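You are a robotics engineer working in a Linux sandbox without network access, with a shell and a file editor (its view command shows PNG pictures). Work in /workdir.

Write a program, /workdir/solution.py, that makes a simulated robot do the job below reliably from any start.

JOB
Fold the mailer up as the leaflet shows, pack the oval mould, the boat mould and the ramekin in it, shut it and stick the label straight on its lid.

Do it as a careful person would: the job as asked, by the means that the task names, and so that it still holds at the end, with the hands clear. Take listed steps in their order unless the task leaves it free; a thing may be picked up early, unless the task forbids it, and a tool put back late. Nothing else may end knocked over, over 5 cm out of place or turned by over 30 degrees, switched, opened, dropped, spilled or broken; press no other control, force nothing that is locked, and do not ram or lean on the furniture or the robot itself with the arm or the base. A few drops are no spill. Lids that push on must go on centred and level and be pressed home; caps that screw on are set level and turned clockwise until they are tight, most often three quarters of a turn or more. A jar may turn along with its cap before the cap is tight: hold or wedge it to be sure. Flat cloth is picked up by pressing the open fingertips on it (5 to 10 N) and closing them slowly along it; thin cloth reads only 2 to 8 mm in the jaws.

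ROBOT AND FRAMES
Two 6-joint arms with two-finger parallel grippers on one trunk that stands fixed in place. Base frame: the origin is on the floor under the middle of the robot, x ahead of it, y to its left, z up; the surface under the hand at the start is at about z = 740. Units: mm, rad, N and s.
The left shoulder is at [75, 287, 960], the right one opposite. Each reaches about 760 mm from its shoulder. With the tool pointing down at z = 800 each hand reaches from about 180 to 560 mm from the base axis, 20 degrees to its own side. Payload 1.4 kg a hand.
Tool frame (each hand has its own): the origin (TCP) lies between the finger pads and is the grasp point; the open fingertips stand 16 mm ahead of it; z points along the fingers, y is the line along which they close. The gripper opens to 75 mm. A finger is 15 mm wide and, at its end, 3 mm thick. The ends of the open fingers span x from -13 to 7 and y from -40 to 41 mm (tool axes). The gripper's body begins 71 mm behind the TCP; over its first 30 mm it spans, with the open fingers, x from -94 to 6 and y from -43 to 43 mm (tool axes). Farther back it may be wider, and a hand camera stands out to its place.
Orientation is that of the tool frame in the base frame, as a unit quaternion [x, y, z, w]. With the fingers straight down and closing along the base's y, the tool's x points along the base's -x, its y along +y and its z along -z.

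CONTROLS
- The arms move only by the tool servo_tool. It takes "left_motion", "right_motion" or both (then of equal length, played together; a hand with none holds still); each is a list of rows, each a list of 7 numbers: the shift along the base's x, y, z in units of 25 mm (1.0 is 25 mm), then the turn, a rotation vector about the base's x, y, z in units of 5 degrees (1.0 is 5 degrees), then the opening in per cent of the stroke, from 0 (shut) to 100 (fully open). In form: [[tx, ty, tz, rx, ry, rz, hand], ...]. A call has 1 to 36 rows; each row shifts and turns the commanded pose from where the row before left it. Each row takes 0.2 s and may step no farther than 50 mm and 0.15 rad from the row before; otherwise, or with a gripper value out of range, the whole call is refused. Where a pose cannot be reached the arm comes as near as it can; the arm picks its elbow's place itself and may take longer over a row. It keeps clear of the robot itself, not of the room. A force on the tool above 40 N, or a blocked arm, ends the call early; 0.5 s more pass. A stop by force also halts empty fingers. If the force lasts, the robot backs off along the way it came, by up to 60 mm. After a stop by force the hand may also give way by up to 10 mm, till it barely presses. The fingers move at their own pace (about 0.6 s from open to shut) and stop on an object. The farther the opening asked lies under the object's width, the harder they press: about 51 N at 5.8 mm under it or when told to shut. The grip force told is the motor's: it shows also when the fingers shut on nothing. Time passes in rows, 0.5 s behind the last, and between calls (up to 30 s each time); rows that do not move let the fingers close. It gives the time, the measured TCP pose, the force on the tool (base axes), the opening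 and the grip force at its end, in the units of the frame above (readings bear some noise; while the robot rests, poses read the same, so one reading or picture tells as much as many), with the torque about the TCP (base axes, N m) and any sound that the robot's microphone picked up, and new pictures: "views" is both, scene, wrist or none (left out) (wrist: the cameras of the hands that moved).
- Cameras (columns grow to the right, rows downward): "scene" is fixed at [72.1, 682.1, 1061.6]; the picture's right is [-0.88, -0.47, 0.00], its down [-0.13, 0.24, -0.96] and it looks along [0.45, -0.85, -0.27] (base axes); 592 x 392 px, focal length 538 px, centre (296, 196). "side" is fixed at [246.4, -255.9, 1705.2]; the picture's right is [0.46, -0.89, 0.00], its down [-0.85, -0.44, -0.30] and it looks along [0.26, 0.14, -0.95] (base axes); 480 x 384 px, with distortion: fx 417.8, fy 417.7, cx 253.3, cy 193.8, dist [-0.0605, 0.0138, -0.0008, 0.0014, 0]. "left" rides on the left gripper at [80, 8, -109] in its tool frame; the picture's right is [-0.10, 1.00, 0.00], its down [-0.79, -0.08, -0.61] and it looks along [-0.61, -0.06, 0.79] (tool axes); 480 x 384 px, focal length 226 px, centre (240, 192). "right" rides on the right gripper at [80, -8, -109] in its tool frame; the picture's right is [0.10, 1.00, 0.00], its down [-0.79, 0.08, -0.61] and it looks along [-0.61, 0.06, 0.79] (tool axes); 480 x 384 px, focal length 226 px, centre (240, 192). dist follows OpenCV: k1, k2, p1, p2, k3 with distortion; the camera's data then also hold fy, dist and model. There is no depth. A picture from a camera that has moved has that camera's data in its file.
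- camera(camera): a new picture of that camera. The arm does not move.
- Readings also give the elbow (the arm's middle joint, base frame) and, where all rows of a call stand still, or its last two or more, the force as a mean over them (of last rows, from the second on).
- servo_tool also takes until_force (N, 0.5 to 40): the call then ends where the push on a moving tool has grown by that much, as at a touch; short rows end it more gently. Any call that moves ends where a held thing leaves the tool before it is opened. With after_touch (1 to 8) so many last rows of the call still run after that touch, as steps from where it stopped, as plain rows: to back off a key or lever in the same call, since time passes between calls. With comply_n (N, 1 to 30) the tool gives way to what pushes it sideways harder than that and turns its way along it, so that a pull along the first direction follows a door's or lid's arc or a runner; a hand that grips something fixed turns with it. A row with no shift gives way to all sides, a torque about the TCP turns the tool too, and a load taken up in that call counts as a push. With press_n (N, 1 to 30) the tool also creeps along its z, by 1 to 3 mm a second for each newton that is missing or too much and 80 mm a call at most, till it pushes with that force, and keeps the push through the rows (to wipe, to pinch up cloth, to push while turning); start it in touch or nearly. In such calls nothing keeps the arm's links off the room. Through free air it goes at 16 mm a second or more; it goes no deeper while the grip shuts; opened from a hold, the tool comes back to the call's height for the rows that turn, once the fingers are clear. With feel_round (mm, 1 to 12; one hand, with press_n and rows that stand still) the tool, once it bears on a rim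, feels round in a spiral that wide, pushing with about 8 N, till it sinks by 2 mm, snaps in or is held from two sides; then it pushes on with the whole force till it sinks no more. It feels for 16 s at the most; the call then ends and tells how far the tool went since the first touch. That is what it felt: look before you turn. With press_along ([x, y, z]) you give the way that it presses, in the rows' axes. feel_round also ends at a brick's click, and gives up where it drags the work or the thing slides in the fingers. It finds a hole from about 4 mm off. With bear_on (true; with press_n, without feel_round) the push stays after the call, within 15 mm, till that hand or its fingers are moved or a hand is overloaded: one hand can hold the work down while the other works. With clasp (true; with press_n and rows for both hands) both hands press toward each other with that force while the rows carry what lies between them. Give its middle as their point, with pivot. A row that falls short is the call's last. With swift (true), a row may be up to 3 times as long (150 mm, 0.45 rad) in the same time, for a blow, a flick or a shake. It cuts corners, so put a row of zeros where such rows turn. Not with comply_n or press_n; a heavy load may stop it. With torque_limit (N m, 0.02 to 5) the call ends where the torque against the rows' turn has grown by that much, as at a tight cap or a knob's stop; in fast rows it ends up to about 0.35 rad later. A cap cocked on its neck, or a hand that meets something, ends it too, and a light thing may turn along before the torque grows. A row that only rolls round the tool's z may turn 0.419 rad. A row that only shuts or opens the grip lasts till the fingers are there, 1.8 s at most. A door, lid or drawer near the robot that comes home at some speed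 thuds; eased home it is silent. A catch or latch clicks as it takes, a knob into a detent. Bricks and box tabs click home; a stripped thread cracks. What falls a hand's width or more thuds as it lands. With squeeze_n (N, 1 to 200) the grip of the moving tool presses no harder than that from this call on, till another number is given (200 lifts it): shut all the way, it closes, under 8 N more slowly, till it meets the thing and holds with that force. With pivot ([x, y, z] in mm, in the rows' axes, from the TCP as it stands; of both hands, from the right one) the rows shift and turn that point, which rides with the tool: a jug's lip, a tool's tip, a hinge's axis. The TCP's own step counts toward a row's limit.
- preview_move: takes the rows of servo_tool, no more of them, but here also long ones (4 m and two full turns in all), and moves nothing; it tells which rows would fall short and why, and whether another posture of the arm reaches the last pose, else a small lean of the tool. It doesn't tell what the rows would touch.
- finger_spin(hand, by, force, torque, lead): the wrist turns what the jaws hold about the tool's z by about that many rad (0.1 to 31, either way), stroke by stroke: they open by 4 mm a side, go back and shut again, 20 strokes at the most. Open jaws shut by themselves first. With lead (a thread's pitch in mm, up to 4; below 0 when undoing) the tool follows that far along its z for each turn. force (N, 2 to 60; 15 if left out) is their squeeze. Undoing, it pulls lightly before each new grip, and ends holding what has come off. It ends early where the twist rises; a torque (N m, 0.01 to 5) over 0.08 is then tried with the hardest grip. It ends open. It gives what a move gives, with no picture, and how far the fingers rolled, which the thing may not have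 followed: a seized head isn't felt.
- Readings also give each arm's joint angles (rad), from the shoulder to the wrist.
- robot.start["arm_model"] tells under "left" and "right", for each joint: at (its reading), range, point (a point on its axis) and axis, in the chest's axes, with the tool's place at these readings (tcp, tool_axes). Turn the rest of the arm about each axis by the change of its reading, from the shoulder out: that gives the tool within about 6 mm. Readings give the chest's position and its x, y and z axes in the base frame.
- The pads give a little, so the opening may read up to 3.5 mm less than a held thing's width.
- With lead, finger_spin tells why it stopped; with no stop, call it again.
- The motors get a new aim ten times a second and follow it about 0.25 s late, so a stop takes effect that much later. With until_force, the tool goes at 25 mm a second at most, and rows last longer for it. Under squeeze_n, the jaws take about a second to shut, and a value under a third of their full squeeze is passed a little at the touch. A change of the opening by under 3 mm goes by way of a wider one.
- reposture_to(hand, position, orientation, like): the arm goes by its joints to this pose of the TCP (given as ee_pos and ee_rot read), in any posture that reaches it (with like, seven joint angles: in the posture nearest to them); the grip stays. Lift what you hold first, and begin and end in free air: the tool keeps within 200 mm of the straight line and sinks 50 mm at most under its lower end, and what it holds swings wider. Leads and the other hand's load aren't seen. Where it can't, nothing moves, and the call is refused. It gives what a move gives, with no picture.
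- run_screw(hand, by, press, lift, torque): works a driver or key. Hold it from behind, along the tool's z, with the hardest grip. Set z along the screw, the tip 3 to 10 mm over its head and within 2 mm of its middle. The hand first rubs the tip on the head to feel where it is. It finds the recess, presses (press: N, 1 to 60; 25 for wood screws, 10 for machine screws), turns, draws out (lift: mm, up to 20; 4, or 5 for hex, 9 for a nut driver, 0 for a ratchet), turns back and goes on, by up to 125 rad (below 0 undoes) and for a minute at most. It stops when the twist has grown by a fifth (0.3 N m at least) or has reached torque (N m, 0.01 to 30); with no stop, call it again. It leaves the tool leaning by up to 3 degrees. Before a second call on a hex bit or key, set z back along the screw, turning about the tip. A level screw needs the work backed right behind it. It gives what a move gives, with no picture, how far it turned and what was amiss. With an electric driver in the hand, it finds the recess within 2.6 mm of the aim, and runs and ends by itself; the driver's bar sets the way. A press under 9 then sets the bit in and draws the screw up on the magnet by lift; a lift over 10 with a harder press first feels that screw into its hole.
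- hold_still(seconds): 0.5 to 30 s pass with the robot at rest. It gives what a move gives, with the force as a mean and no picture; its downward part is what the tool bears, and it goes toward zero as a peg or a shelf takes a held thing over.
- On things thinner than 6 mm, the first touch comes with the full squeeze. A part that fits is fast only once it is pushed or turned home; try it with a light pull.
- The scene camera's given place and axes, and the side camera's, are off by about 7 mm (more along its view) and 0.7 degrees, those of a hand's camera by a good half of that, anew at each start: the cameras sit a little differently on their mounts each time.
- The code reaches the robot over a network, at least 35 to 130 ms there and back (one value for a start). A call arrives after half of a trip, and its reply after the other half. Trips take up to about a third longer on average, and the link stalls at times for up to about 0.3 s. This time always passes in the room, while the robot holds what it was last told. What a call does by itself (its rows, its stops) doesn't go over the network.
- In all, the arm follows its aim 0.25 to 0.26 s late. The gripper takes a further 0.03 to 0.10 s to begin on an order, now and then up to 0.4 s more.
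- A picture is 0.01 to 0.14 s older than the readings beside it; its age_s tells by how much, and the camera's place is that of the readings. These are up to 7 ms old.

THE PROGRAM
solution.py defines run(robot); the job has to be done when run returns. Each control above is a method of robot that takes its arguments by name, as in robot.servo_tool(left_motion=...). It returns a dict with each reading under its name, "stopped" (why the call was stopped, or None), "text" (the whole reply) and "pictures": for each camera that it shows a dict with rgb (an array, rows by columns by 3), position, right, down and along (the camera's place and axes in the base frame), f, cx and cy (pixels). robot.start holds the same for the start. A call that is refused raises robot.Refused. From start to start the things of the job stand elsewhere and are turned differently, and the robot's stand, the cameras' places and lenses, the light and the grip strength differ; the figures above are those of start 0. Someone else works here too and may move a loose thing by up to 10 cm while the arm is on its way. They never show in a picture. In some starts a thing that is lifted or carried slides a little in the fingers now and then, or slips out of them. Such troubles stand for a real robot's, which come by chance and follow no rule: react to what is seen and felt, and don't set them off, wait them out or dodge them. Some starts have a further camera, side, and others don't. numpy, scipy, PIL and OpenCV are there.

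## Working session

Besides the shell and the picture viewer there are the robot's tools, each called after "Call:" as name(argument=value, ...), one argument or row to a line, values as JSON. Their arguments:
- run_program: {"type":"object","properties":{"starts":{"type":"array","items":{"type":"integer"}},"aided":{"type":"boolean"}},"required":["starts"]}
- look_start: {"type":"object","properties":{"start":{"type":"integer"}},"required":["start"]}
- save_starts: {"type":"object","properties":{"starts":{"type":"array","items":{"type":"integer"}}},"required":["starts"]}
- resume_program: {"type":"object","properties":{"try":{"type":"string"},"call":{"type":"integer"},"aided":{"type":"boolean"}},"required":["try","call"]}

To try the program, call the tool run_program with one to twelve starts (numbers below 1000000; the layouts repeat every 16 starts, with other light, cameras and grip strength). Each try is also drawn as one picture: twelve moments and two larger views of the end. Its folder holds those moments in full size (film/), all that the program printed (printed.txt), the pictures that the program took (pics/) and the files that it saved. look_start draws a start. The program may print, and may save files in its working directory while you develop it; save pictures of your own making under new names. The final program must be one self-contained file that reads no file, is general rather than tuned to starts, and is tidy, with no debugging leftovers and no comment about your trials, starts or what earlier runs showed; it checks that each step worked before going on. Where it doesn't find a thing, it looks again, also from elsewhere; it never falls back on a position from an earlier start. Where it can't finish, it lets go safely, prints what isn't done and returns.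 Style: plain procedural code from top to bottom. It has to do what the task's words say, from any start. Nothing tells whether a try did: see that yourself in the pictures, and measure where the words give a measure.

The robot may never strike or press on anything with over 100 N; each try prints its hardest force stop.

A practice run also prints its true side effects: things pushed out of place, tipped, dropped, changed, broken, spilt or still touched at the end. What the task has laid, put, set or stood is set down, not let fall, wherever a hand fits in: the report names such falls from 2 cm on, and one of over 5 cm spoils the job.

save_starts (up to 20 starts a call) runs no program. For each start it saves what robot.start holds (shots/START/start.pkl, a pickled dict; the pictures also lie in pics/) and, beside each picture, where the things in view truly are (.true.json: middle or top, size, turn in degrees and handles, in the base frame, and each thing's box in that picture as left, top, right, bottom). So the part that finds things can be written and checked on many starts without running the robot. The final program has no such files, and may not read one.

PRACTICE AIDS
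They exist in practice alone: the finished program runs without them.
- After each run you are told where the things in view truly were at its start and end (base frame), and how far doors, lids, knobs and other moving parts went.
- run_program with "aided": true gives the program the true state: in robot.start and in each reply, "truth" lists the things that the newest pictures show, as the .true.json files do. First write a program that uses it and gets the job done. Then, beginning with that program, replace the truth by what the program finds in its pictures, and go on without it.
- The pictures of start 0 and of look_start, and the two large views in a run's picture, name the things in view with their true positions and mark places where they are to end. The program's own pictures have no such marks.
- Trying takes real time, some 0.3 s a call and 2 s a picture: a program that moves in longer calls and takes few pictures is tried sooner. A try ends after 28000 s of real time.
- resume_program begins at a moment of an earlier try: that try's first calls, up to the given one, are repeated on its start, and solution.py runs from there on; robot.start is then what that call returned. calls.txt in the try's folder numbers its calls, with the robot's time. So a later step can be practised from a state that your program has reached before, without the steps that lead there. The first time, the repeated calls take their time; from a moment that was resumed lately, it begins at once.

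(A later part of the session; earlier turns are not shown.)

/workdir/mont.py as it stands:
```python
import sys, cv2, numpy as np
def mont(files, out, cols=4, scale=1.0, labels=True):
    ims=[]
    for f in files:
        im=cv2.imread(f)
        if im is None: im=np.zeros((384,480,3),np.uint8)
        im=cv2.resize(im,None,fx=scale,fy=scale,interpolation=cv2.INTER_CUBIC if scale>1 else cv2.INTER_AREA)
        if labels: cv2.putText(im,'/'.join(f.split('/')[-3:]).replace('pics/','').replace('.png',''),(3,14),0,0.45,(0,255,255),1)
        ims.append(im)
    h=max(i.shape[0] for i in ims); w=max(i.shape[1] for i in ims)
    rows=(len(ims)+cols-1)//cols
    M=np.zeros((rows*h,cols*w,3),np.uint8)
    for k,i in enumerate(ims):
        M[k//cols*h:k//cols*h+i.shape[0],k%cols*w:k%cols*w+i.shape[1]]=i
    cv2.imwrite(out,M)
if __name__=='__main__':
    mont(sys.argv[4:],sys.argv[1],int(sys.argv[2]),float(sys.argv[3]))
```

```bash
cd /workdir && cat vis.py cal.py
```

```text
import numpy as np, cv2
from kin import *
from scipy.ndimage import map_coordinates
THICK=3.0
def _half():
    wing=[(111+44*t-21.8*t*(1-t),77+48*t+21.8*t*(1-t)) for t in np.linspace(0,1,6)]
    return dict(
     outer=('base',88.2,[(-53,88.2),(-53,146.3),(-48.9,146.3),(48.9,146.3),(53,146.3),(53,88.2)],(2,5)),
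     top=('outer',146.3,[(-48.9,146.3),(-48.9,153.1),(48.9,153.1),(48.9,146.3)],(1,3)),
     inner=('top',153.1,[(-48.7,153.1),(-45.8,209),(45.8,209),(48.7,153.1)],(3,)),
     fear=('front',84.8,[(-106.7,84.8),(-105.4,106.5),(-91.2,131.4),(-58,131.4),(-54.5,127),(-54,84.8)],(5,)),
     bear=('back',84.8,[(54,84.8),(54.5,127),(58,131.4),(91.2,131.4),(105.4,106.5),(106.7,84.8)],(5,)),
     wing=('lid',77,wing+[(184.8,125),(201.3,77)],(7,)))
def build():
    corner=[(237.2+22.8*np.sin(t),49.3+22.8*np.cos(t)) for t in np.linspace(0,np.pi/2,5)]
    notch=[(-108.5+12*np.cos(t),12*np.sin(t)) for t in np.linspace(-np.pi/2,np.pi/2,7)]
    P={'base':(None,None,None,[(-51.5,-88.2),(-51.5,88.2),(51.5,88.2),(51.5,-88.2)],(0,1,2,3)),
       'front':('base',(-51.5,0),(0,1,0),[(-51.5,84.8),(-51.5,-84.8),(-108.5,-84.8),*notch,(-108.5,84.8)],(0,1,10)),
       'back':('base',(51.5,0),(0,-1,0),[(51.5,-84.8),(51.5,84.8),(109.1,84.8),(109.1,-84.8)],(0,1,2,3)),
       'lid':('back',(109.1,0),(0,-1,0),[(109.1,-77),(109.1,77),(210,77),(210,-77)],(0,1,2,3)),
       'flap':('lid',(210,0),(0,-1,0),[(210,-72.1),(210,72.1),*corner,*[(x,-y) for x,y in corner[::-1]]],(0,))}
    for tag,s in (('L',1),('R',-1)):
        for n,(par,y,poly,creases) in _half().items():
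            P[n+tag]=(par+tag if par in('outer','top') else par,(0,s*y),(s,0,0),[(a,s*b) for a,b in poly],creases)
    return P
PANELS=build(); NAMES=list(PANELS); IDX={n:i for i,n in enumerate(NAMES)}
POLY=[np.array(PANELS[n][3],float) for n in NAMES]
def frames(ang):
    F=[]
    for n,(par,pt,ax,_,_) in PANELS.items():
        if par is None: F.append(np.eye(4)); continue
        R=rotv(np.array(ax)*np.radians(ang.get(n,0.))); c=np.array([*pt,THICK/2])
        F.append(F[IDX[par]]@pose(R,c-R@c))
    return np.array(F)
def samples(gap=5.0):
    out=[]
    def add(i,poly,creases,sign):
        poly=np.array(poly,float); nxt=np.roll(poly,-1,0); area=np.sum(poly[:,0]*nxt[:,1]-poly[:,1]*nxt[:,0])
        for k,(a,b) in enumerate(zip(poly,nxt)):
            L=np.linalg.norm(b-a); n=max(1,int(L/gap)); d=(b-a)/L; nrm=np.array([d[1],-d[0]])*np.sign(area)*sign
            for t in (np.arange(n)+1)/(n+1): out.append([i,*(a+(b-a)*t),*nrm,k in creases])
    for i,n in enumerate(NAMES): add(i,POLY[i],PANELS[n][4],1)
    for s in (1,-1): add(0,[(-10.6,78.8*s),(10.6,78.8*s),(10.6,83.3*s),(-10.6,83.3*s)],(),-1)
    return np.array(out)
SAMP=samples()
MASKS=[]
for poly in POLY:
    m=np.zeros((800,800),np.uint8); cv2.fillPoly(m,[np.int32(np.round((poly+400)*16))],1,shift=4); MASKS.append(m)
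MASKS=np.array(MASKS)
FOC,CEN=225.7,np.array([239.5,191.5])
def proj(C,P):
    Q=(P-C[:3,3])@C[:3,:3]; return Q[...,:2]/np.maximum(Q[...,2:],1)*FOC+CEN
def rays(C,u): return np.c_[(u-CEN)/FOC,np.ones(len(u))]@C[:3,:3].T
def cast(F,o,d):
    """distance along rays d from o to each panel's mid-plane (inf where it misses)"""
    out=np.full((len(F),len(d)),np.inf)
    for i,T in enumerate(F):
        oo=(o-T[:3,3])@T[:3,:3]; dd=d@T[:3,:3]; t=(THICK/2-oo[2])/np.where(np.abs(dd[:,2])<1e-9,1e-9,dd[:,2])
        p=np.clip(np.round(oo[:2]+dd[:,:2]*t[:,None])+400,0,799).astype(int)
        out[i]=np.where((t>0)&(MASKS[i,p[:,1],p[:,0]]>0),t,np.inf)
    return out
def hand_hulls(w):
    f=np.array([[6,0,17],[6,3,17],[-6,0,17],[-6,3,17],[6,26,-62],[6,0,-62],[-70,0,-62],[-70,22,-62],[-50,12,-33]],float)+[0,w/2,0]
    box=lambda x0,x1,y,z0,z1: np.array([[x,b,z] for x in (x0,x1) for b in(-y,y) for z in (z0,z1)],float)
    return [f,f*[1,-1,1],box(-94,6,max(46,w/2+26),-68,-56),box(-94,6,48,-100,-62),box(-76,-12,32,-230,-100)]
def draw_hulls(mask,C,hulls,val=1):
    for H in hulls:
        Q=(H-C[:3,3])@C[:3,:3]
        near=Q[:,2]<8
        if near.all(): continue
        if near.any():
            a=Q[~near][:,None];b=Q[near][None]; t=(a[...,2]-8)/(a[...,2]-b[...,2]); Q=np.r_[Q[~near],(a+(b-a)*t[...,None]).reshape(-1,3)]
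        u=np.clip(Q[:,:2]/Q[:,2:]*FOC+CEN,-3e4,3e4)
        cv2.fillConvexPoly(mask,cv2.convexHull(np.int32(u)),val)
def edge_points(F,C):
    """model edge samples that show against something that is not card"""
    i=SAMP[:,0].astype(int); T=F[i]; o=C[:3,3]
    up=np.einsum('ij,ij->i',o-T[:,:3,3],T[:,:3,2])>THICK/2
    loc=np.c_[SAMP[:,1:3],up*THICK]; P=np.einsum('ijk,ik->ij',T[:,:3,:3],loc)+T[:,:3,3]
    N=np.einsum('ijk,ik->ij',T[:,:3,:2],SAMP[:,3:5]); u=proj(C,P); t=proj(C,P+np.cross(T[:,:3,2],N))-u
    t/=np.linalg.norm(t,axis=1)[:,None]+1e-9; n=np.c_[-t[:,1],t[:,0]]; across=((proj(C,P+N)-u)*n).sum(1); n*=np.sign(across)[:,None]
    depth=(P-o)@C[:3,2]
    hit=cast(F,o,rays(C,u)); hit[i,np.arange(len(i))]=np.inf
    seen=(hit.min(0)>depth-8)&(depth>15)&(np.abs(across)*depth/FOC>0.12)
    behind=cast(F,o,rays(C,u+n*(1.5+2.5*FOC/np.maximum(depth,15))[:,None])).min(0)
    slot=np.arange(len(i))>=len(i)-10
    return i,loc,u,n,seen,np.isfinite(behind)&~slot,depth
def find_edges(f,u,n,reach):
    s=np.arange(-reach-1.5,reach+1.51,0.5); Q=u[:,None]+n[:,None]*s[None,:,None]
    V=map_coordinates(f,[Q[...,1],Q[...,0]],order=1,mode='nearest'); G=V[:,:-4]-V[:,4:]; k=G.argmax(1); g=G.max(1)
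    w=np.maximum(G-0.6*g[:,None],0)*(np.abs(np.arange(G.shape[1])-k[:,None])<4)
    return (w*s[2:-2]).sum(1)/(w.sum(1)+1e-9),g
def cardness(rgb):
    a=cv2.GaussianBlur(rgb.astype(np.float32),(0,0),0.7); return a[...,0]-0.7*a[...,1]
def rob(r,c): return np.sign(r)*c*np.sqrt(np.log1p((r/c)**2))
def solve(f,x,n=3,eps=1e-3):
    for _ in range(n):
        r=f(x); J=np.array([(f(x+eps*e)-r)/eps for e in np.eye(len(x))]).T
        x=x-np.linalg.solve(J.T@J+1e-9*np.eye(len(x)),J.T@r)
    return x
from core import *
from vis import *
MOUNT={'left':pose(rotv([-0.496,-0.5479,1.6017]),[80.12,7.89,-108.47]),'right':pose(rotv([-0.5337,-0.4839,1.4153]),[79.84,-7.92,-109.5])}
FINGER=np.array([[5,26.6,-61],[5,21.3,-42],[5,12.2,-22],[5,6,-3],[5.5,2.9,16],[5.5,0.1,16],[-3.5,-0.2,16],[-10.7,-1.1,5],[-45.8,1.2,-33]])
FLAT=frames({})
def nudge(T,x): return T@pose(rotv(np.radians(x[:3])),x[3:6])
def planar(x,y,a): return pose(rotv([0,0,np.radians(a)]),[x,y,TABLE])
def heading(B): return np.degrees(np.arctan2(B[1,0],B[0,0]))
def arm_hulls(h):
    T,P,A=fk(h,joints(h)); cube=np.array([[a,b,c] for a in(-1,1) for b in(-1,1) for c in(-1,1)],float)
    out=[at(T,H) for H in hand_hulls(S['r'][h+'_width'])]+[at(T,np.r_[cube*16+[88,0,-118],cube*6+[-20,0,-118]])]
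    return out+[np.r_[P[2]+cube*38,P[3]+cube*38],np.r_[P[3]+cube*35,P[4]+cube*35,P[4]*1.9-P[5]*0.9+cube*30]]
def view_of(h,pic):
    M=S[h].get('mount',MOUNT[h]); C=true_pose(h)@M
    own=np.zeros((384,480),np.uint8); draw_hulls(own,M,hand_hulls(S['r'][h+'_width']))
    mask=cv2.dilate(own,np.ones((9,9) if 'mount' in S[h] else (25,25))); mask[:4]=mask[-4:]=1; mask[:,:4]=mask[:,-4:]=1
    other=np.zeros_like(own); draw_hulls(other,C,arm_hulls(OTHER[h])); mask|=cv2.dilate(other,np.ones((9,9)))
    return dict(h=h,rgb=pic['rgb'],f=cardness(pic['rgb']),mask=mask,q=S[h]['q']+sag(h,S[h]['q']),C=C,width=S['r'][h+'_width'])
def look(robot,h):
    r=robot.camera(camera=h); return view_of(h,r['pictures'][h])
def colours(rgb):
    a=cv2.GaussianBlur(rgb.astype(np.float32),(0,0),0.8)+3
    grey=np.median(a[345:380,170:310].reshape(-1,3),0); a=a*(grey.mean()/grey*[0.98,0.98,1.04])**0.7
    total=a.sum(2); rg=(a[...,0]-a[...,1])/total; gb=(a[...,1]-a[...,2])/total
    return (rg>0.04)&(gb>0.035)&(gb<rg*2.2)&(total>70),(rg<-0.04)&(gb>0)
def fit_mount(h,views):
    t=np.concatenate([k+(np.arange(n)+1)/(n+1) for k,n in enumerate([4,4,4,5,3,3,3,5])]); k=t.astype(int)
    D=FINGER[k+1]-FINGER[k]; P=FINGER[k]+D*(t-k)[:,None]+[0,37.45,0]
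    P=np.r_[P,P*[1,-1,1]]; D=np.r_[D,-D*[1,-1,1]]; M=MOUNT[h]
    d=proj(M,P+D*0.01)-proj(M,P); n=np.c_[-d[:,1],d[:,0]]/np.linalg.norm(d,axis=1)[:,None]
    fs=[cv2.GaussianBlur(v['rgb'].astype(np.float32),(0,0),0.6)@np.float32([0.7,1,-0.7]) for v in views if v['width']>73]
    g=np.arange(-11,11.1,1.); ts=np.stack(np.meshgrid(g,g,g[::2]),-1).reshape(-1,3)
    Q=((P-M[:3,3])@M[:3,:3])[None]-ts[:,None]; U=Q[...,:2]/Q[...,2:]*FOC+CEN; score=0
    for f in fs:
        f=np.log(np.maximum(cv2.GaussianBlur(f,(0,0),0.8),0)+10); s=lambda U:map_coordinates(f,[U[...,1],U[...,0]],order=1)
        score=score+np.clip(s(U+2*n)-s(U-2*n),0,0.5).sum(1)
    x=np.r_[0,0,0,ts[score.argmax()]]
    for reach in (4,3,2,2,2):
        u=proj(nudge(M,x),P); found=[find_edges(-f,u,n,reach) for f in fs]
        off=np.array([o for o,_ in found]); w=np.array([g>12 for _,g in found])/np.sqrt(1+(off/(reach/4))**2)/np.sqrt(len(fs))
        x=solve(lambda x:np.r_[((((proj(nudge(M,x),P)-u)*n).sum(1)-off)*w).ravel(),x*[2,2,2,.2,.2,.2]],x,1)
    return nudge(M,x)
def blank_distance():
    m=MASKS.max(0); m=cv2.morphologyEx(m,cv2.MORPH_CLOSE,np.ones((5,5)))
    return cv2.distanceTransform(1-m,cv2.DIST_L2,5)-cv2.distanceTransform(m,cv2.DIST_L2,5)
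BLANK=blank_distance()
def blank_gap(p): return map_coordinates(BLANK,[p[...,1]+400,p[...,0]+400],order=1,mode='nearest')
def on_plane(C,u,z):
    d=rays(C,u); return C[:3,3]+d*((z-C[2,3])/np.minimum(d[:,2],-0.05))[:,None]
def card_contour(v):
    """pixels where the largest patch of card borders on the green table, and pixels within that patch"""
    card,green=colours(v['rgb']); card=cv2.morphologyEx(np.uint8(card&(v['mask']==0)),cv2.MORPH_OPEN,np.ones((5,5)))
    n,lab,stats,_=cv2.connectedComponentsWithStats(card)
    if n<2 or stats[1:,4].max()<1500: return None
    card=np.uint8(np.isin(lab,1+np.flatnonzero(stats[1:,4]>0.15*stats[1:,4].max())))
    edge=(card>cv2.erode(card,np.ones((3,3))))&(cv2.dilate(np.uint8(green),np.ones((7,7)))>0)&(cv2.dilate(v['mask'],np.ones((5,5)))==0)
    pick=lambda m,n:np.argwhere(m)[:,::-1][::max(1,int(m.sum())//n)].astype(float)
    return pick(edge,150),pick(card>0,60)
def find_blank(v):
    """the flat blank's pose, searched for over the whole table"""
    found=card_contour(v)
    if found is None or len(found[0])<40: return None
    edge,inside=found; E=on_plane(v['C'],edge,TABLE+THICK)[:,:2]; I=on_plane(v['C'],inside,TABLE+THICK)[:,:2]
    g=np.stack(np.meshgrid(np.arange(200,600,12.),np.arange(-300,230,12.)),-1).reshape(-1,1,2); best=[]
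    for a in np.arange(-60,61,6.):
        R=planar(0,0,a)[:2,:2]; cost=np.minimum(np.abs(blank_gap((E[::2]-g)@R)),25).mean(1)+np.clip(blank_gap((I-g)@R),0,25).mean(1)
        best.append((cost.min(),*g[cost.argmin(),0],a))
    fits=[rough_fit(v,planar(*b[1:]),edge) for b in sorted(best)[:4]]
    cost,C=min(fits,key=lambda f:f[0])
    return C if cost<1.5 else None
def rough_fit(v,B,edge,scales=(12,8,6,4,3,2,2)):
    C=inv(B)@v['C']; x=np.zeros(6)
    def gaps(x):
        Cx=nudge(C,x); P=on_plane(Cx,edge,THICK); return blank_gap(P)*FOC/np.linalg.norm(P-Cx[:3,3],axis=1)
    for c in scales:
        for _ in range(2):
            w=1/np.sqrt(1+(gaps(x)/c)**2); x=solve(lambda x:np.r_[gaps(x)*w,x*np.repeat([0.5,0.06],3)*c],x,1,0.05)
    return np.median(np.abs(gaps(x))),nudge(C,x)
def match_edges(v,F,C,reach):
    i,loc,u,n,seen,oncard,_=edge_points(F,C); k=np.clip(np.int32(u),0,[479,383])
    ok=np.flatnonzero(seen&~oncard&(v['mask'][k[:,1],k[:,0]]==0))
    off,g=find_edges(v['f'],u[ok],n[ok],reach); good=g>6; k=ok[good]
    return i[k],loc[k],u[k]+n[k]*off[good,None],n[k],len(ok)
def edge_gaps(F,C,m):
    T=F[m[0]]; return ((proj(C,np.einsum('ijk,ik->ij',T[:,:3,:3],m[1])+T[:,:3,3])-m[2])*m[3]).sum(1)
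def fine_fit(v,C):
    for reach in (5,4,3,2,2):
        m=match_edges(v,FLAT,C,reach); w=1/np.sqrt(1+(edge_gaps(FLAT,C,m)/(reach/4))**2)
        C=nudge(C,solve(lambda x:np.r_[edge_gaps(FLAT,nudge(C,x),m)*w,x*0.1],np.zeros(6),1))
    good=np.abs(edge_gaps(FLAT,C,m))<0.8
    return C,tuple(a[good] for a in m[:4]),good.sum()/max(m[4],1)
def fit_arms(views,B):
    """joint offsets, camera leans and the blank's pose that explain all views together"""
    def unpack(x): return {h:(np.radians(x[3+12*k:9+12*k]),nudge(S[h]['mount'],x[9+12*k:15+12*k])) for k,h in enumerate(HANDS)},planar(*x[:3])
    def cost(x,pixels):
        arms,B=unpack(x); out=[]
        for v in views:
            off,M=arms[v['h']]; T=fk(v['h'],v['q']+off)[0]; C=inv(B)@T@M
            if pixels: out.append(edge_gaps(FLAT,C,v['match'])*3/np.sqrt(len(v['match'][0])))
            out.append(np.r_[at(inv(C),[0,0,0])-at(inv(v['seen']),[0,0,0]),logr(C[:3,:3].T@v['seen'][:3,:3])*150]*(0.15 if pixels else 0.5))
            out.append((T[:3,3]-fk(v['h'],v['q'])[0][:3,3])/25)
        return np.concatenate(out+[x[3:]/np.tile([2,4,4,5,3,4,.3,.3,.3,.6,.6,.6],2)])
    x=np.r_[B[0,3],B[1,3],heading(B),np.zeros(24)]
    x=solve(lambda x:cost(x,True),solve(lambda x:cost(x,False),x,3),2)
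    arms,B=unpack(x)
    for v in views: v['rms']=np.sqrt(np.mean(edge_gaps(FLAT,inv(B)@fk(v['h'],v['q']+arms[v['h']][0])[0]@arms[v['h']][1],v['match'])**2))
    return arms,B
def gaze(h,az,tilt,roll,target,dist):
    """tool pose whose camera has the target in the free part of its picture"""
    T=tool(az,tilt,roll,[0,0,0]); C=T@MOUNT[h]; d=C[:3,:3]@[0,-0.36,0.93]
    return shifted(T,np.array(target)-d*dist-C[:3,3])
def rest(h): return tool(-20*SIDE[h],15,0,[330,230*SIDE[h],930])
def measure_blank(v,B=None):
    C=None
    if B is not None:
        found=card_contour(v)
        if found is not None and len(found[0])>30:
            cost,C=rough_fit(v,B,found[0]); C=C if cost<1.5 else None
    C=find_blank(v) if C is None else C
    if C is None: return False
    v['seen'],v['match'],share=fine_fit(v,C); v['share']=share
    return share>0.45 and len(v['match'][0])>50
def flatten(B): return planar(B[0,3],B[1,3],heading(B))
def calibrate(robot):
    views=[]; every=[]; B=None
    for y in (150,60,240):
        play(robot,{h:track(h,[tool(-15*SIDE[h],12,0,[350,SIDE[h]*max(y,120)+(y<100)*-70,960])],grip=75,step=40,still=2) for h in HANDS})
        for h in HANDS:
            v=look(robot,h); every.append(v)
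            if measure_blank(v): views.append(v)
        if views: break
    if not views: return False
    for h in HANDS: S[h]['mount']=fit_mount(h,[v for v in every if v['h']==h])
    arms,B=fit_arms(views,flatten(views[0]['C']@inv(views[0]['seen'])))
    for h in HANDS: S[h]['off']=arms[h][0]; S[h]['aim']=true_pose(h)
    for h in HANDS:
        s=SIDE[h]; az=np.degrees(np.arctan2(B[1,3]-300*s,B[0,3]-60)); o=OTHER[h]
        for k,(da,tilt,roll,y,dist) in enumerate([(0,30,0,30,260),(-25,40,-65,60,230),(-20,20,20,70,240),(25,25,50,0,250)]):
            T=gaze(h,az+da*s,tilt,roll*s,at(B,[20,y*s,0]),dist)
            T=shifted(T,[0,0,max(0,TABLE+75-at(T,TIP)[2])])
            if ik(h,T,joints(h))[1]>3: print('skip',h,k); continue
            tracks={h:track(h,[T],step=40,rstep=0.13,still=2)}
            if k==0: tracks[o]=track(o,[shifted(rest(o),[0,-60*s+B[1,3]/2,0])],step=40,rstep=0.13)
            play(robot,tracks); v=look(robot,h); every.append(v)
            if measure_blank(v,B): views.append(v)
    for h in HANDS: S[h]['mount']=fit_mount(h,[v for v in every if v['h']==h])
    arms,B=fit_arms(views,B)
    for h in HANDS: S[h]['off'],S[h]['mount']=arms[h]; S[h]['aim']=true_pose(h)
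    S['box']=B
    print('cal',len(every),[(v['h'][0],len(v['match'][0]),round(float(v['share']),2),round(float(v['rms']),1)) for v in views],B[:2,3].round(1),round(heading(B),1),*[np.degrees(S[h]['off']).round(1) for h in HANDS])
    return True
```

Call:
run_program(
  starts=[11,0,6],
  aided=true,
)

```text
start 11: the program ran to its end; ended at 28 s after 19 calls; force stops 0; side effects: none; picture: runs/008_start11/film.png
truly, at the start (base frame, mm): mailer middle [427.0, -25.0, 741.0], turned -90.0 degrees; oval mould middle [450.0, -374.0, 749.0], turned -26.0 degrees; mailer inside top [431.0, -25.0, 743.0], turned -90.0 degrees; boat mould middle [470.0, 304.0, 748.0], turned 167.0 degrees; ramekin middle [577.0, 300.0, 751.0], turned 129.0 degrees; label middle [524.0, -355.0, 815.0], turned -90.0 degrees; mailer right front ear middle [348.0, -132.0, 741.0], turned to -0.0 degrees (shut 90.0, open 0.0); mailer left front ear middle [348.0, 83.0, 741.0], turned to -0.0 degrees (shut 90.0, open 0.0); mailer right wall top middle [427.0, -174.0, 741.0], turned to -0.0 degrees (shut 90.0, open 0.0); mailer right outer wall middle [427.0, -142.0, 741.0], turned to -0.0 degrees (shut 90.0, open 0.0); mailer right inner wall middle [427.0, -206.0, 741.0], turned to -0.0 degrees (shut 90.0, open 0.0); mailer left wall top middle [427.0, 125.0, 741.0], turned to -0.0 degrees (shut 90.0, open 0.0); mailer left outer wall middle [427.0, 93.0, 741.0], turned to -0.0 degrees (shut 90.0, open 0.0); mailer left inner wall middle [427.0, 157.0, 741.0], turned to -0.0 degrees (shut 90.0, open 0.0); mailer front wall middle [347.0, -24.0, 741.0], turned to -0.0 degrees (shut 90.0, open 0.0); mailer right back ear middle [506.0, -132.0, 741.0], turned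 to 0.0 degrees (shut 90.0, open 0.0)
truly, at the end (base frame, mm): mailer middle [427.0, -25.0, 741.0], turned -90.0 degrees; oval mould middle [450.0, -374.0, 749.0], turned -26.0 degrees; mailer inside top [431.0, -25.0, 743.0], turned -90.0 degrees; boat mould middle [470.0, 304.0, 748.0], turned 167.0 degrees; ramekin middle [577.0, 300.0, 751.0], turned 129.0 degrees; label middle [524.0, -355.0, 815.0], turned -90.0 degrees; mailer front wall middle [347.0, -24.0, 741.0], turned to -0.0 degrees (shut 90.0, open 0.0); mailer back wall middle [508.0, -25.0, 741.0], turned to -0.0 degrees (shut 90.0, open 0.0); mailer right front ear middle [348.0, -132.0, 741.0], turned to -0.0 degrees (shut 90.0, open 0.0); mailer right outer wall middle [427.0, -142.0, 741.0], turned to -0.0 degrees (shut 90.0, open 0.0); mailer left front ear middle [348.0, 83.0, 741.0], turned to -0.0 degrees (shut 90.0, open 0.0); mailer left outer wall middle [427.0, 93.0, 741.0], turned to -0.0 degrees (shut 90.0, open 0.0); mailer right back ear middle [506.0, -132.0, 741.0], turned to 0.0 degrees (shut 90.0, open 0.0); mailer right wall top middle [427.0, -174.0, 741.0], turned to -0.0 degrees (shut 90.0, open 0.0); mailer left back ear middle [506.0, 83.0, 741.0], turned to 0.0 degrees (shut 90.0, open 0.0); mailer left wall top middle [427.0, 125.0, 741.0], turned to -0.0 degrees (shut 90.0, open 0.0)
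truly, parts that move: mailer right front ear turns from 90 (shut) to 0 (open) degrees: -0 at the start, -0 to -0 on the way, -0 at the end; mailer left front ear turns from 90 (shut) to 0 (open) degrees: -0 at the start, -0 to -0 on the way, -0 at the end; mailer right wall top turns from 90 (shut) to 0 (open) degrees: -0 at the start, -0 to -0 on the way, -0 at the end; mailer right outer wall turns from 90 (shut) to 0 (open) degrees: -0 at the start, -0 to -0 on the way, -0 at the end; mailer right inner wall turns from 90 (shut) to 0 (open) degrees: -0 at the start, -0 to -0 on the way, -0 at the end; mailer left wall top turns from 90 (shut) to 0 (open) degrees: -0 at the start, -0 to -0 on the way, -0 at the end; mailer left outer wall turns from 90 (shut) to 0 (open) degrees: -0 at the start, -0 to -0 on the way, -0 at the end; mailer left inner wall turns from 90 (shut) to 0 (open) degrees: -0 at the start, -0 to -0 on the way, -0 at the end

start 0: the program ran to its end; ended at 28 s after 19 calls; force stops 0; side effects: none; picture: runs/008_start0/film.png
truly, at the start (base frame, mm): mailer middle [385.0, -49.0, 741.0], turned -116.0 degrees; oval mould middle [408.0, -349.0, 749.0], turned 83.0 degrees; mailer inside top [389.0, -50.0, 743.0], turned -116.0 degrees; boat mould middle [366.0, 231.0, 748.0], turned 139.0 degrees; ramekin middle [589.0, 131.0, 751.0], turned 111.0 degrees; label middle [522.0, -366.0, 815.0], turned -82.0 degrees; mailer right wall top middle [319.0, -183.0, 741.0], turned to -0.0 degrees (shut 90.0, open 0.0); mailer right inner wall middle [305.0, -211.0, 741.0], turned to -0.0 degrees (shut 90.0, open 0.0); mailer right outer wall middle [333.0, -154.0, 741.0], turned to -0.0 degrees (shut 90.0, open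 0.0); mailer right back ear middle [408.0, -180.0, 741.0], turned to 0.0 degrees (shut 90.0, open 0.0); mailer right front ear middle [267.0, -110.0, 741.0], turned to -0.0 degrees (shut 90.0, open 0.0); mailer right lid wing middle [485.0, -208.0, 741.0], turned to 0.0 degrees (shut 90.0, open 0.0); mailer back wall middle [457.0, -85.0, 741.0], turned to -0.0 degrees (shut 90.0, open 0.0); mailer left front ear middle [362.0, 83.0, 741.0], turned to -0.0 degrees (shut 90.0, open 0.0); mailer front wall middle [313.0, -13.0, 741.0], turned to 0.0 degrees (shut 90.0, open 0.0); mailer lid middle [528.0, -120.0, 741.0], turned to -0.0 degrees (shut 90.0, open 0.0)
truly, at the end (base frame, mm): mailer middle [385.0, -49.0, 741.0], turned -116.0 degrees; oval mould middle [408.0, -349.0, 749.0], turned 83.0 degrees; mailer inside top [389.0, -50.0, 743.0], turned -116.0 degrees; boat mould middle [366.0, 231.0, 748.0], turned 139.0 degrees; ramekin middle [589.0, 131.0, 751.0], turned 111.0 degrees; label middle [522.0, -366.0, 815.0], turned -82.0 degrees; mailer front wall middle [313.0, -13.0, 741.0], turned to 0.0 degrees (shut 90.0, open 0.0); mailer right outer wall middle [333.0, -154.0, 741.0], turned to -0.0 degrees (shut 90.0, open 0.0); mailer right front ear middle [267.0, -110.0, 741.0], turned to -0.0 degrees (shut 90.0, open 0.0); mailer back wall middle [457.0, -85.0, 741.0], turned to -0.0 degrees (shut 90.0, open 0.0); mailer right wall top middle [319.0, -183.0, 741.0], turned to -0.0 degrees (shut 90.0, open 0.0); mailer right back ear middle [408.0, -180.0, 741.0], turned to 0.0 degrees (shut 90.0, open 0.0); mailer left front ear middle [362.0, 83.0, 741.0], turned to -0.0 degrees (shut 90.0, open 0.0); mailer left outer wall middle [438.0, 57.0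, 741.0], turned to -0.0 degrees (shut 90.0, open 0.0); mailer right inner wall middle [305.0, -211.0, 741.0], turned to -0.0 degrees (shut 90.0, open 0.0); mailer left back ear middle [504.0, 12.0, 741.0], turned to 0.0 degrees (shut 90.0, open 0.0)
truly, parts that move: mailer right wall top turns from 90 (shut) to 0 (open) degrees: -0 at the start, -0 to -0 on the way, -0 at the end; mailer right inner wall turns from 90 (shut) to 0 (open) degrees: -0 at the start, -0 to -0 on the way, -0 at the end; mailer right outer wall turns from 90 (shut) to 0 (open) degrees: -0 at the start, -0 to -0 on the way, -0 at the end; mailer right back ear turns from 90 (shut) to 0 (open) degrees: 0 at the start, 0 to 0 on the way, 0 at the end; mailer right front ear turns from 90 (shut) to 0 (open) degrees: -0 at the start, -0 to -0 on the way, -0 at the end; mailer right lid wing turns from 90 (shut) to 0 (open) degrees: 0 at the start, 0 to 0 on the way, 0 at the end; mailer back wall turns from 90 (shut) to 0 (open) degrees: -0 at the start, -0 to -0 on the way, -0 at the end; mailer left front ear turns from 90 (shut) to 0 (open) degrees: -0 at the start, -0 to -0 on the way, -0 at the end

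start 6: the program ran to its end; ended at 30 s after 19 calls; force stops 0; side effects: none; picture: runs/008_start6/film.png
truly, at the start (base frame, mm): mailer middle [393.0, -22.0, 741.0], turned -92.0 degrees; oval mould middle [298.0, -469.0, 749.0], turned -139.0 degrees; mailer inside top [397.0, -22.0, 743.0], turned -92.0 degrees; boat mould middle [447.0, 225.0, 748.0], turned 81.0 degrees; ramekin middle [594.0, 95.0, 753.0], turned -46.0 degrees; label middle [503.0, -381.0, 815.0], turned -74.0 degrees; mailer right inner wall middle [386.0, -203.0, 741.0], turned to 0.0 degrees (shut 90.0, open 0.0); mailer right wall top middle [387.0, -171.0, 741.0], turned to 0.0 degrees (shut 90.0, open 0.0); mailer right front ear middle [310.0, -126.0, 741.0], turned to -0.0 degrees (shut 90.0, open 0.0); plain silver cup middle [318.0, 450.0, 753.0], turned -154.0 degrees; mailer right outer wall middle [388.0, -139.0, 741.0], turned to -0.0 degrees (shut 90.0, open 0.0); plain silver cup middle [318.0, 375.0, 753.0], turned -141.0 degrees; plain silver cup middle [318.0, 525.0, 753.0], turned -167.0 degrees; fluted gold cup middle [394.0, 450.0, 753.0], turned -154.0 degrees; fluted gold cup middle [394.0, 375.0, 753.0], turned -141.0 degrees; plain silver cup middle [318.0, 300.0, 753.0], turned -128.0 degrees
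truly, at the end (base frame, mm): mailer middle [393.0, -22.0, 741.0], turned -92.0 degrees; oval mould middle [298.0, -469.0, 749.0], turned -139.0 degrees; mailer inside top [397.0, -22.0, 743.0], turned -92.0 degrees; boat mould middle [447.0, 225.0, 748.0], turned 81.0 degrees; ramekin middle [594.0, 95.0, 753.0], turned -46.0 degrees; label middle [503.0, -381.0, 815.0], turned -74.0 degrees; mailer front wall middle [313.0, -18.0, 741.0], turned to 0.0 degrees (shut 90.0, open 0.0); mailer back wall middle [474.0, -25.0, 741.0], turned to -0.0 degrees (shut 90.0, open 0.0); mailer right outer wall middle [388.0, -139.0, 741.0], turned to -0.0 degrees (shut 90.0, open 0.0); mailer right front ear middle [310.0, -126.0, 741.0], turned to -0.0 degrees (shut 90.0, open 0.0); mailer left outer wall middle [398.0, 96.0, 741.0], turned to -0.0 degrees (shut 90.0, open 0.0); mailer left front ear middle [319.0, 89.0, 741.0], turned to -0.0 degrees (shut 90.0, open 0.0); mailer right back ear middle [468.0, -132.0, 741.0], turned to 0.0 degrees (shut 90.0, open 0.0); mailer right wall top middle [387.0, -171.0, 741.0], turned to 0.0 degrees (shut 90.0, open 0.0); mailer left back ear middle [477.0, 82.0, 741.0], turned to 0.0 degrees (shut 90.0, open 0.0); mailer left wall top middle [399.0, 128.0, 741.0], turned to -0.0 degrees (shut 90.0, open 0.0)
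truly, parts that move: mailer right inner wall turns from 90 (shut) to 0 (open) degrees: 0 at the start, 0 to 0 on the way, 0 at the end; mailer right wall top turns from 90 (shut) to 0 (open) degrees: 0 at the start, 0 to 0 on the way, 0 at the end; mailer right front ear turns from 90 (shut) to 0 (open) degrees: -0 at the start, -0 to -0 on the way, -0 at the end; mailer right outer wall turns from 90 (shut) to 0 (open) degrees: -0 at the start, -0 to -0 on the way, -0 at the end; mailer left wall top turns from 90 (shut) to 0 (open) degrees: -0 at the start, -0 to -0 on the way, -0 at the end; mailer left inner wall turns from 90 (shut) to 0 (open) degrees: -0 at the start, -0 to -0 on the way, -0 at the end; mailer left front ear turns from 90 (shut) to 0 (open) degrees: -0 at the start, -0 to -0 on the way, -0 at the end; mailer left outer wall turns from 90 (shut) to 0 (open) degrees: -0 at the start, -0 to -0 on the way, -0 at the end
```

```bash
cd /workdir && cat runs/008_start*/out.txt; ls runs/008_start11 runs/008_start11/pics runs/004_start8/pics
```

```text
19 cal 10 [('l', 204, 0.91, 0.7), ('r', 176, 0.95, 0.3), ('l', 181, 0.85, 1.2), ('l', 178, 0.92, 1.0), ('l', 153, 0.85, 0.3), ('l', 153, 0.88, 0.6), ('r', 180, 0.95, 0.7), ('r', 172, 0.9, 0.6), ('r', 164, 0.9, 0.7), ('r', 142, 0.94, 0.8)] [391.  -46.5] -26.0 [-0.2 -0.2 -0.1 -0.9  0.2 -2.6] [ 0.8 -1.4  1.7 -3.8  0.2 -2.2]
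19  @[385.0, -49.0, 741.0] -26 t0
19 MARK cal
19 END real 42 cpu 10 sim None
19 cal 10 [('l', 246, 0.96, 0.5), ('r', 213, 0.83, 0.5), ('l', 187, 0.93, 1.4), ('l', 192, 0.9, 0.7), ('l', 183, 0.9, 0.5), ('l', 158, 0.91, 0.9), ('r', 176, 0.81, 0.4), ('r', 206, 0.94, 0.6), ('r', 161, 0.77, 0.4), ('r', 130, 0.74, 0.6)] [437.4 -34.6] -1.9 [ 1.4 -0.3  0.  -4.3  0.2  2.1] [-2.3  0.1 -0.2  0.3 -1.3  0.6]
19  @[427.0, -25.0, 741.0] 0 t0
19 MARK cal
19 END real 42 cpu 10 sim None
19 cal 10 [('l', 201, 0.79, 0.9), ('r', 214, 0.83, 0.7), ('l', 172, 0.87, 1.9), ('l', 162, 0.79, 1.2), ('l', 169, 0.8, 0.7), ('l', 129, 0.78, 1.0), ('r', 167, 0.86, 1.0), ('r', 169, 0.81, 0.9), ('r', 185, 0.87, 0.6), ('r', 116, 0.77, 0.9)] [391.8 -28.3] -3.5 [ 2.  -0.  -0.3 -0.9  2.2 -2.3] [-1.  -0.2  0.5  1.  -0.4 -4.2]
19  @[393.0, -22.0, 741.0] -2 t0
19 MARK cal
19 END real 43 cpu 10 sim None
runs/004_start8/pics:
000_left.json
000_left.png
000_right.json
000_right.png
000_scene.json
000_scene.png
000_side.json
000_side.png
001_right.json
001_right.png
002_right.json
002_right.png
003_right.json
003_right.png
005_right.json
005_right.png
006_right.json
006_right.png
007_right.json
007_right.png
008_right.json
008_right.png
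009_right.json
009_right.png
011_right.json
011_right.png
012_right.json
012_right.png
013_right.json
013_right.png

runs/008_start11:
calls.txt
film
film.png
log.pkl
mark_cal.pkl
out.txt
pics
printed.txt
solution.py

runs/008_start11/pics:
000_left.json
000_left.png
000_right.json
000_right.png
000_scene.json
000_scene.png
000_side.json
000_side.png
002_left.json
002_left.png
003_right.json
003_right.png
006_left.json
006_left.png
008_left.json
008_left.png
011_left.json
011_left.png
013_left.json
013_left.png
015_right.json
015_right.png
018_right.json
018_right.png
021_right.json
021_right.png
023_right.json
023_right.png
```

View /workdir/runs/008_start11/film.png

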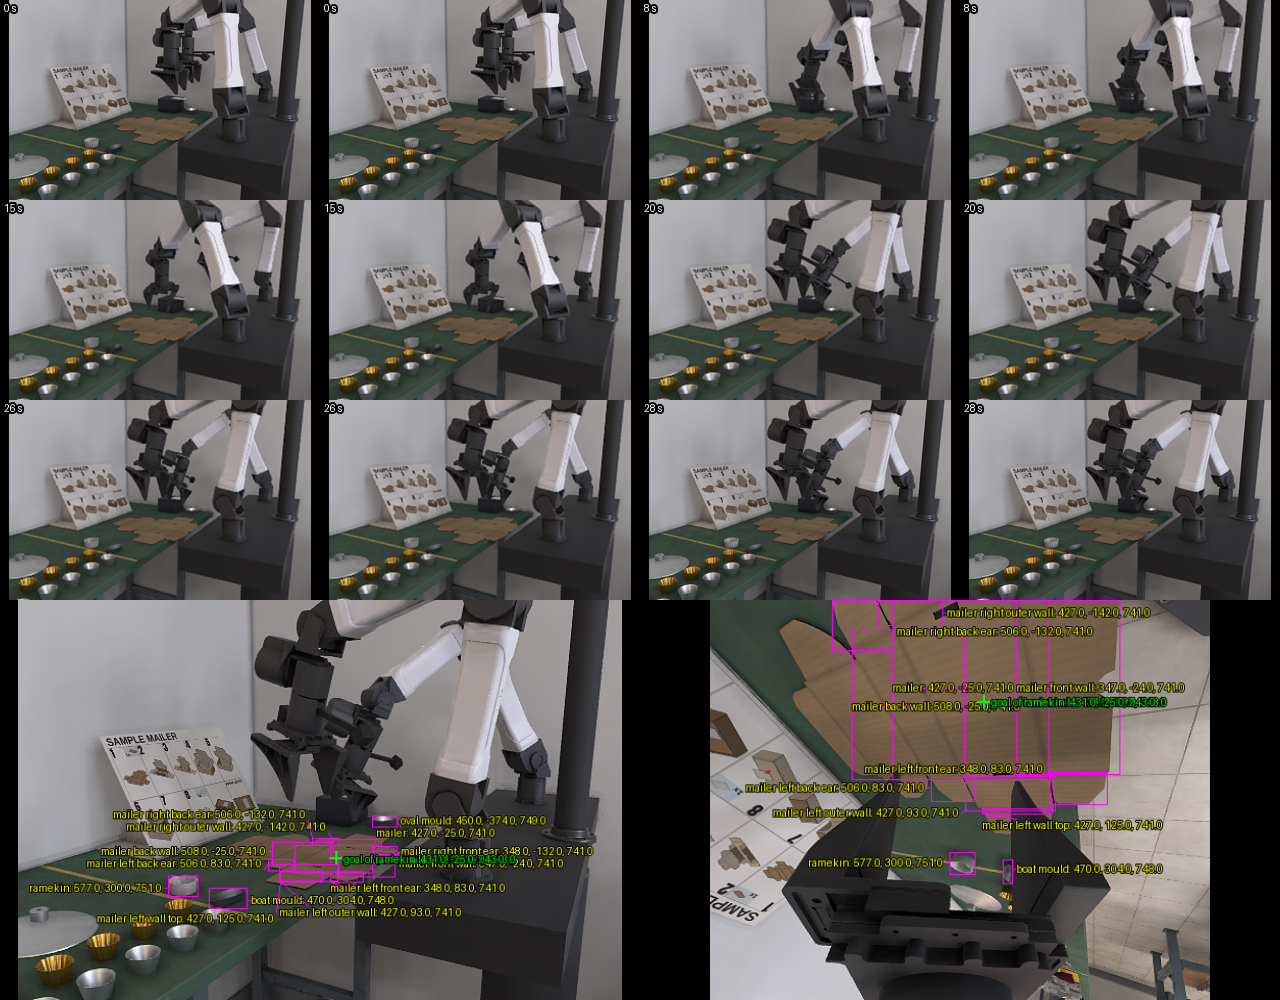

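```bash
cd /workdir && python3 mont.py /tmp/m.png 2 1.6 runs/004_start8/pics/00[2357]_right.png; cat devlog.py; cat exp3.py | head -60
```

```text
import pickle, copy
class Proxy:
    def __init__(s,robot,state=None):
        s._r=robot; s.start=robot.start; s.Refused=robot.Refused; s._f=open('log.pkl','wb'); s.n=0; s.tag=''; s.last=robot.start
        s._dump('start',{},robot.start)
    def _dump(s,name,kw,r):
        pickle.dump(dict(n=s.n,name=name,kw=kw,r=r,tag=s.tag),s._f); s._f.flush()
    def __getattr__(s,name):
        f=getattr(s._r,name)
        def call(**kw):
            r=f(**kw); s.n+=1; s._dump(name,kw,r); s.last=r; return r
        return call
def load(path):
    out=[]
    with open(path+'/log.pkl','rb') as f:
        while True:
            try: out.append(pickle.load(f))
            except EOFError: return out
from core import *
import devlog
def run(robot):
    robot=devlog.Proxy(robot); begin(robot.start)
    m=[t for t in robot.start['truth'] if t['name']=='mailer'][0]; O=np.array(m['centre'])
    rng=np.random.default_rng(int(O[0]))
    go(robot,'left',tool(0,10,0,[300,300,960]))
    for h in ('right','left'):
        s=SIDE[h]
        for i in range(14):
            while True:
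                T=tool(-s*rng.uniform(-10,100),rng.uniform(0,60),rng.uniform(-100,100),[0,0,0])
                look=T[:3,:3]@np.array([-0.25,0,0.95]); dist=rng.uniform(60,200)
                T[:3,3]=O+[30,0,0]+rng.uniform(-60,60,3)*[1,1,0]-look*dist
                q,e=ik(h,T); cam=T[:3,:3]@[80,0,-109]+T[:3,3]
                if e<0.5 and q[2]>0.5 and T[2,3]>805 and cam[2]>860 and abs(q[5])<1.85 and abs(q[3])<1.35 and -100<T[1,3]*s<200 and T[0,3]>270 and cam[0]>200 and fk(h,q)[1][3,0]>200 and np.linalg.norm(logr(T[:3,:3]@S[h]['aim'][:3,:3].T))<2: break
            go(robot,h,T,grip=0 if i in(3,9) else 75,still=3,step=40,rstep=0.13,views='wrist')
        go(robot,h,tool(0,10,0,[300,300*s,960]))
```

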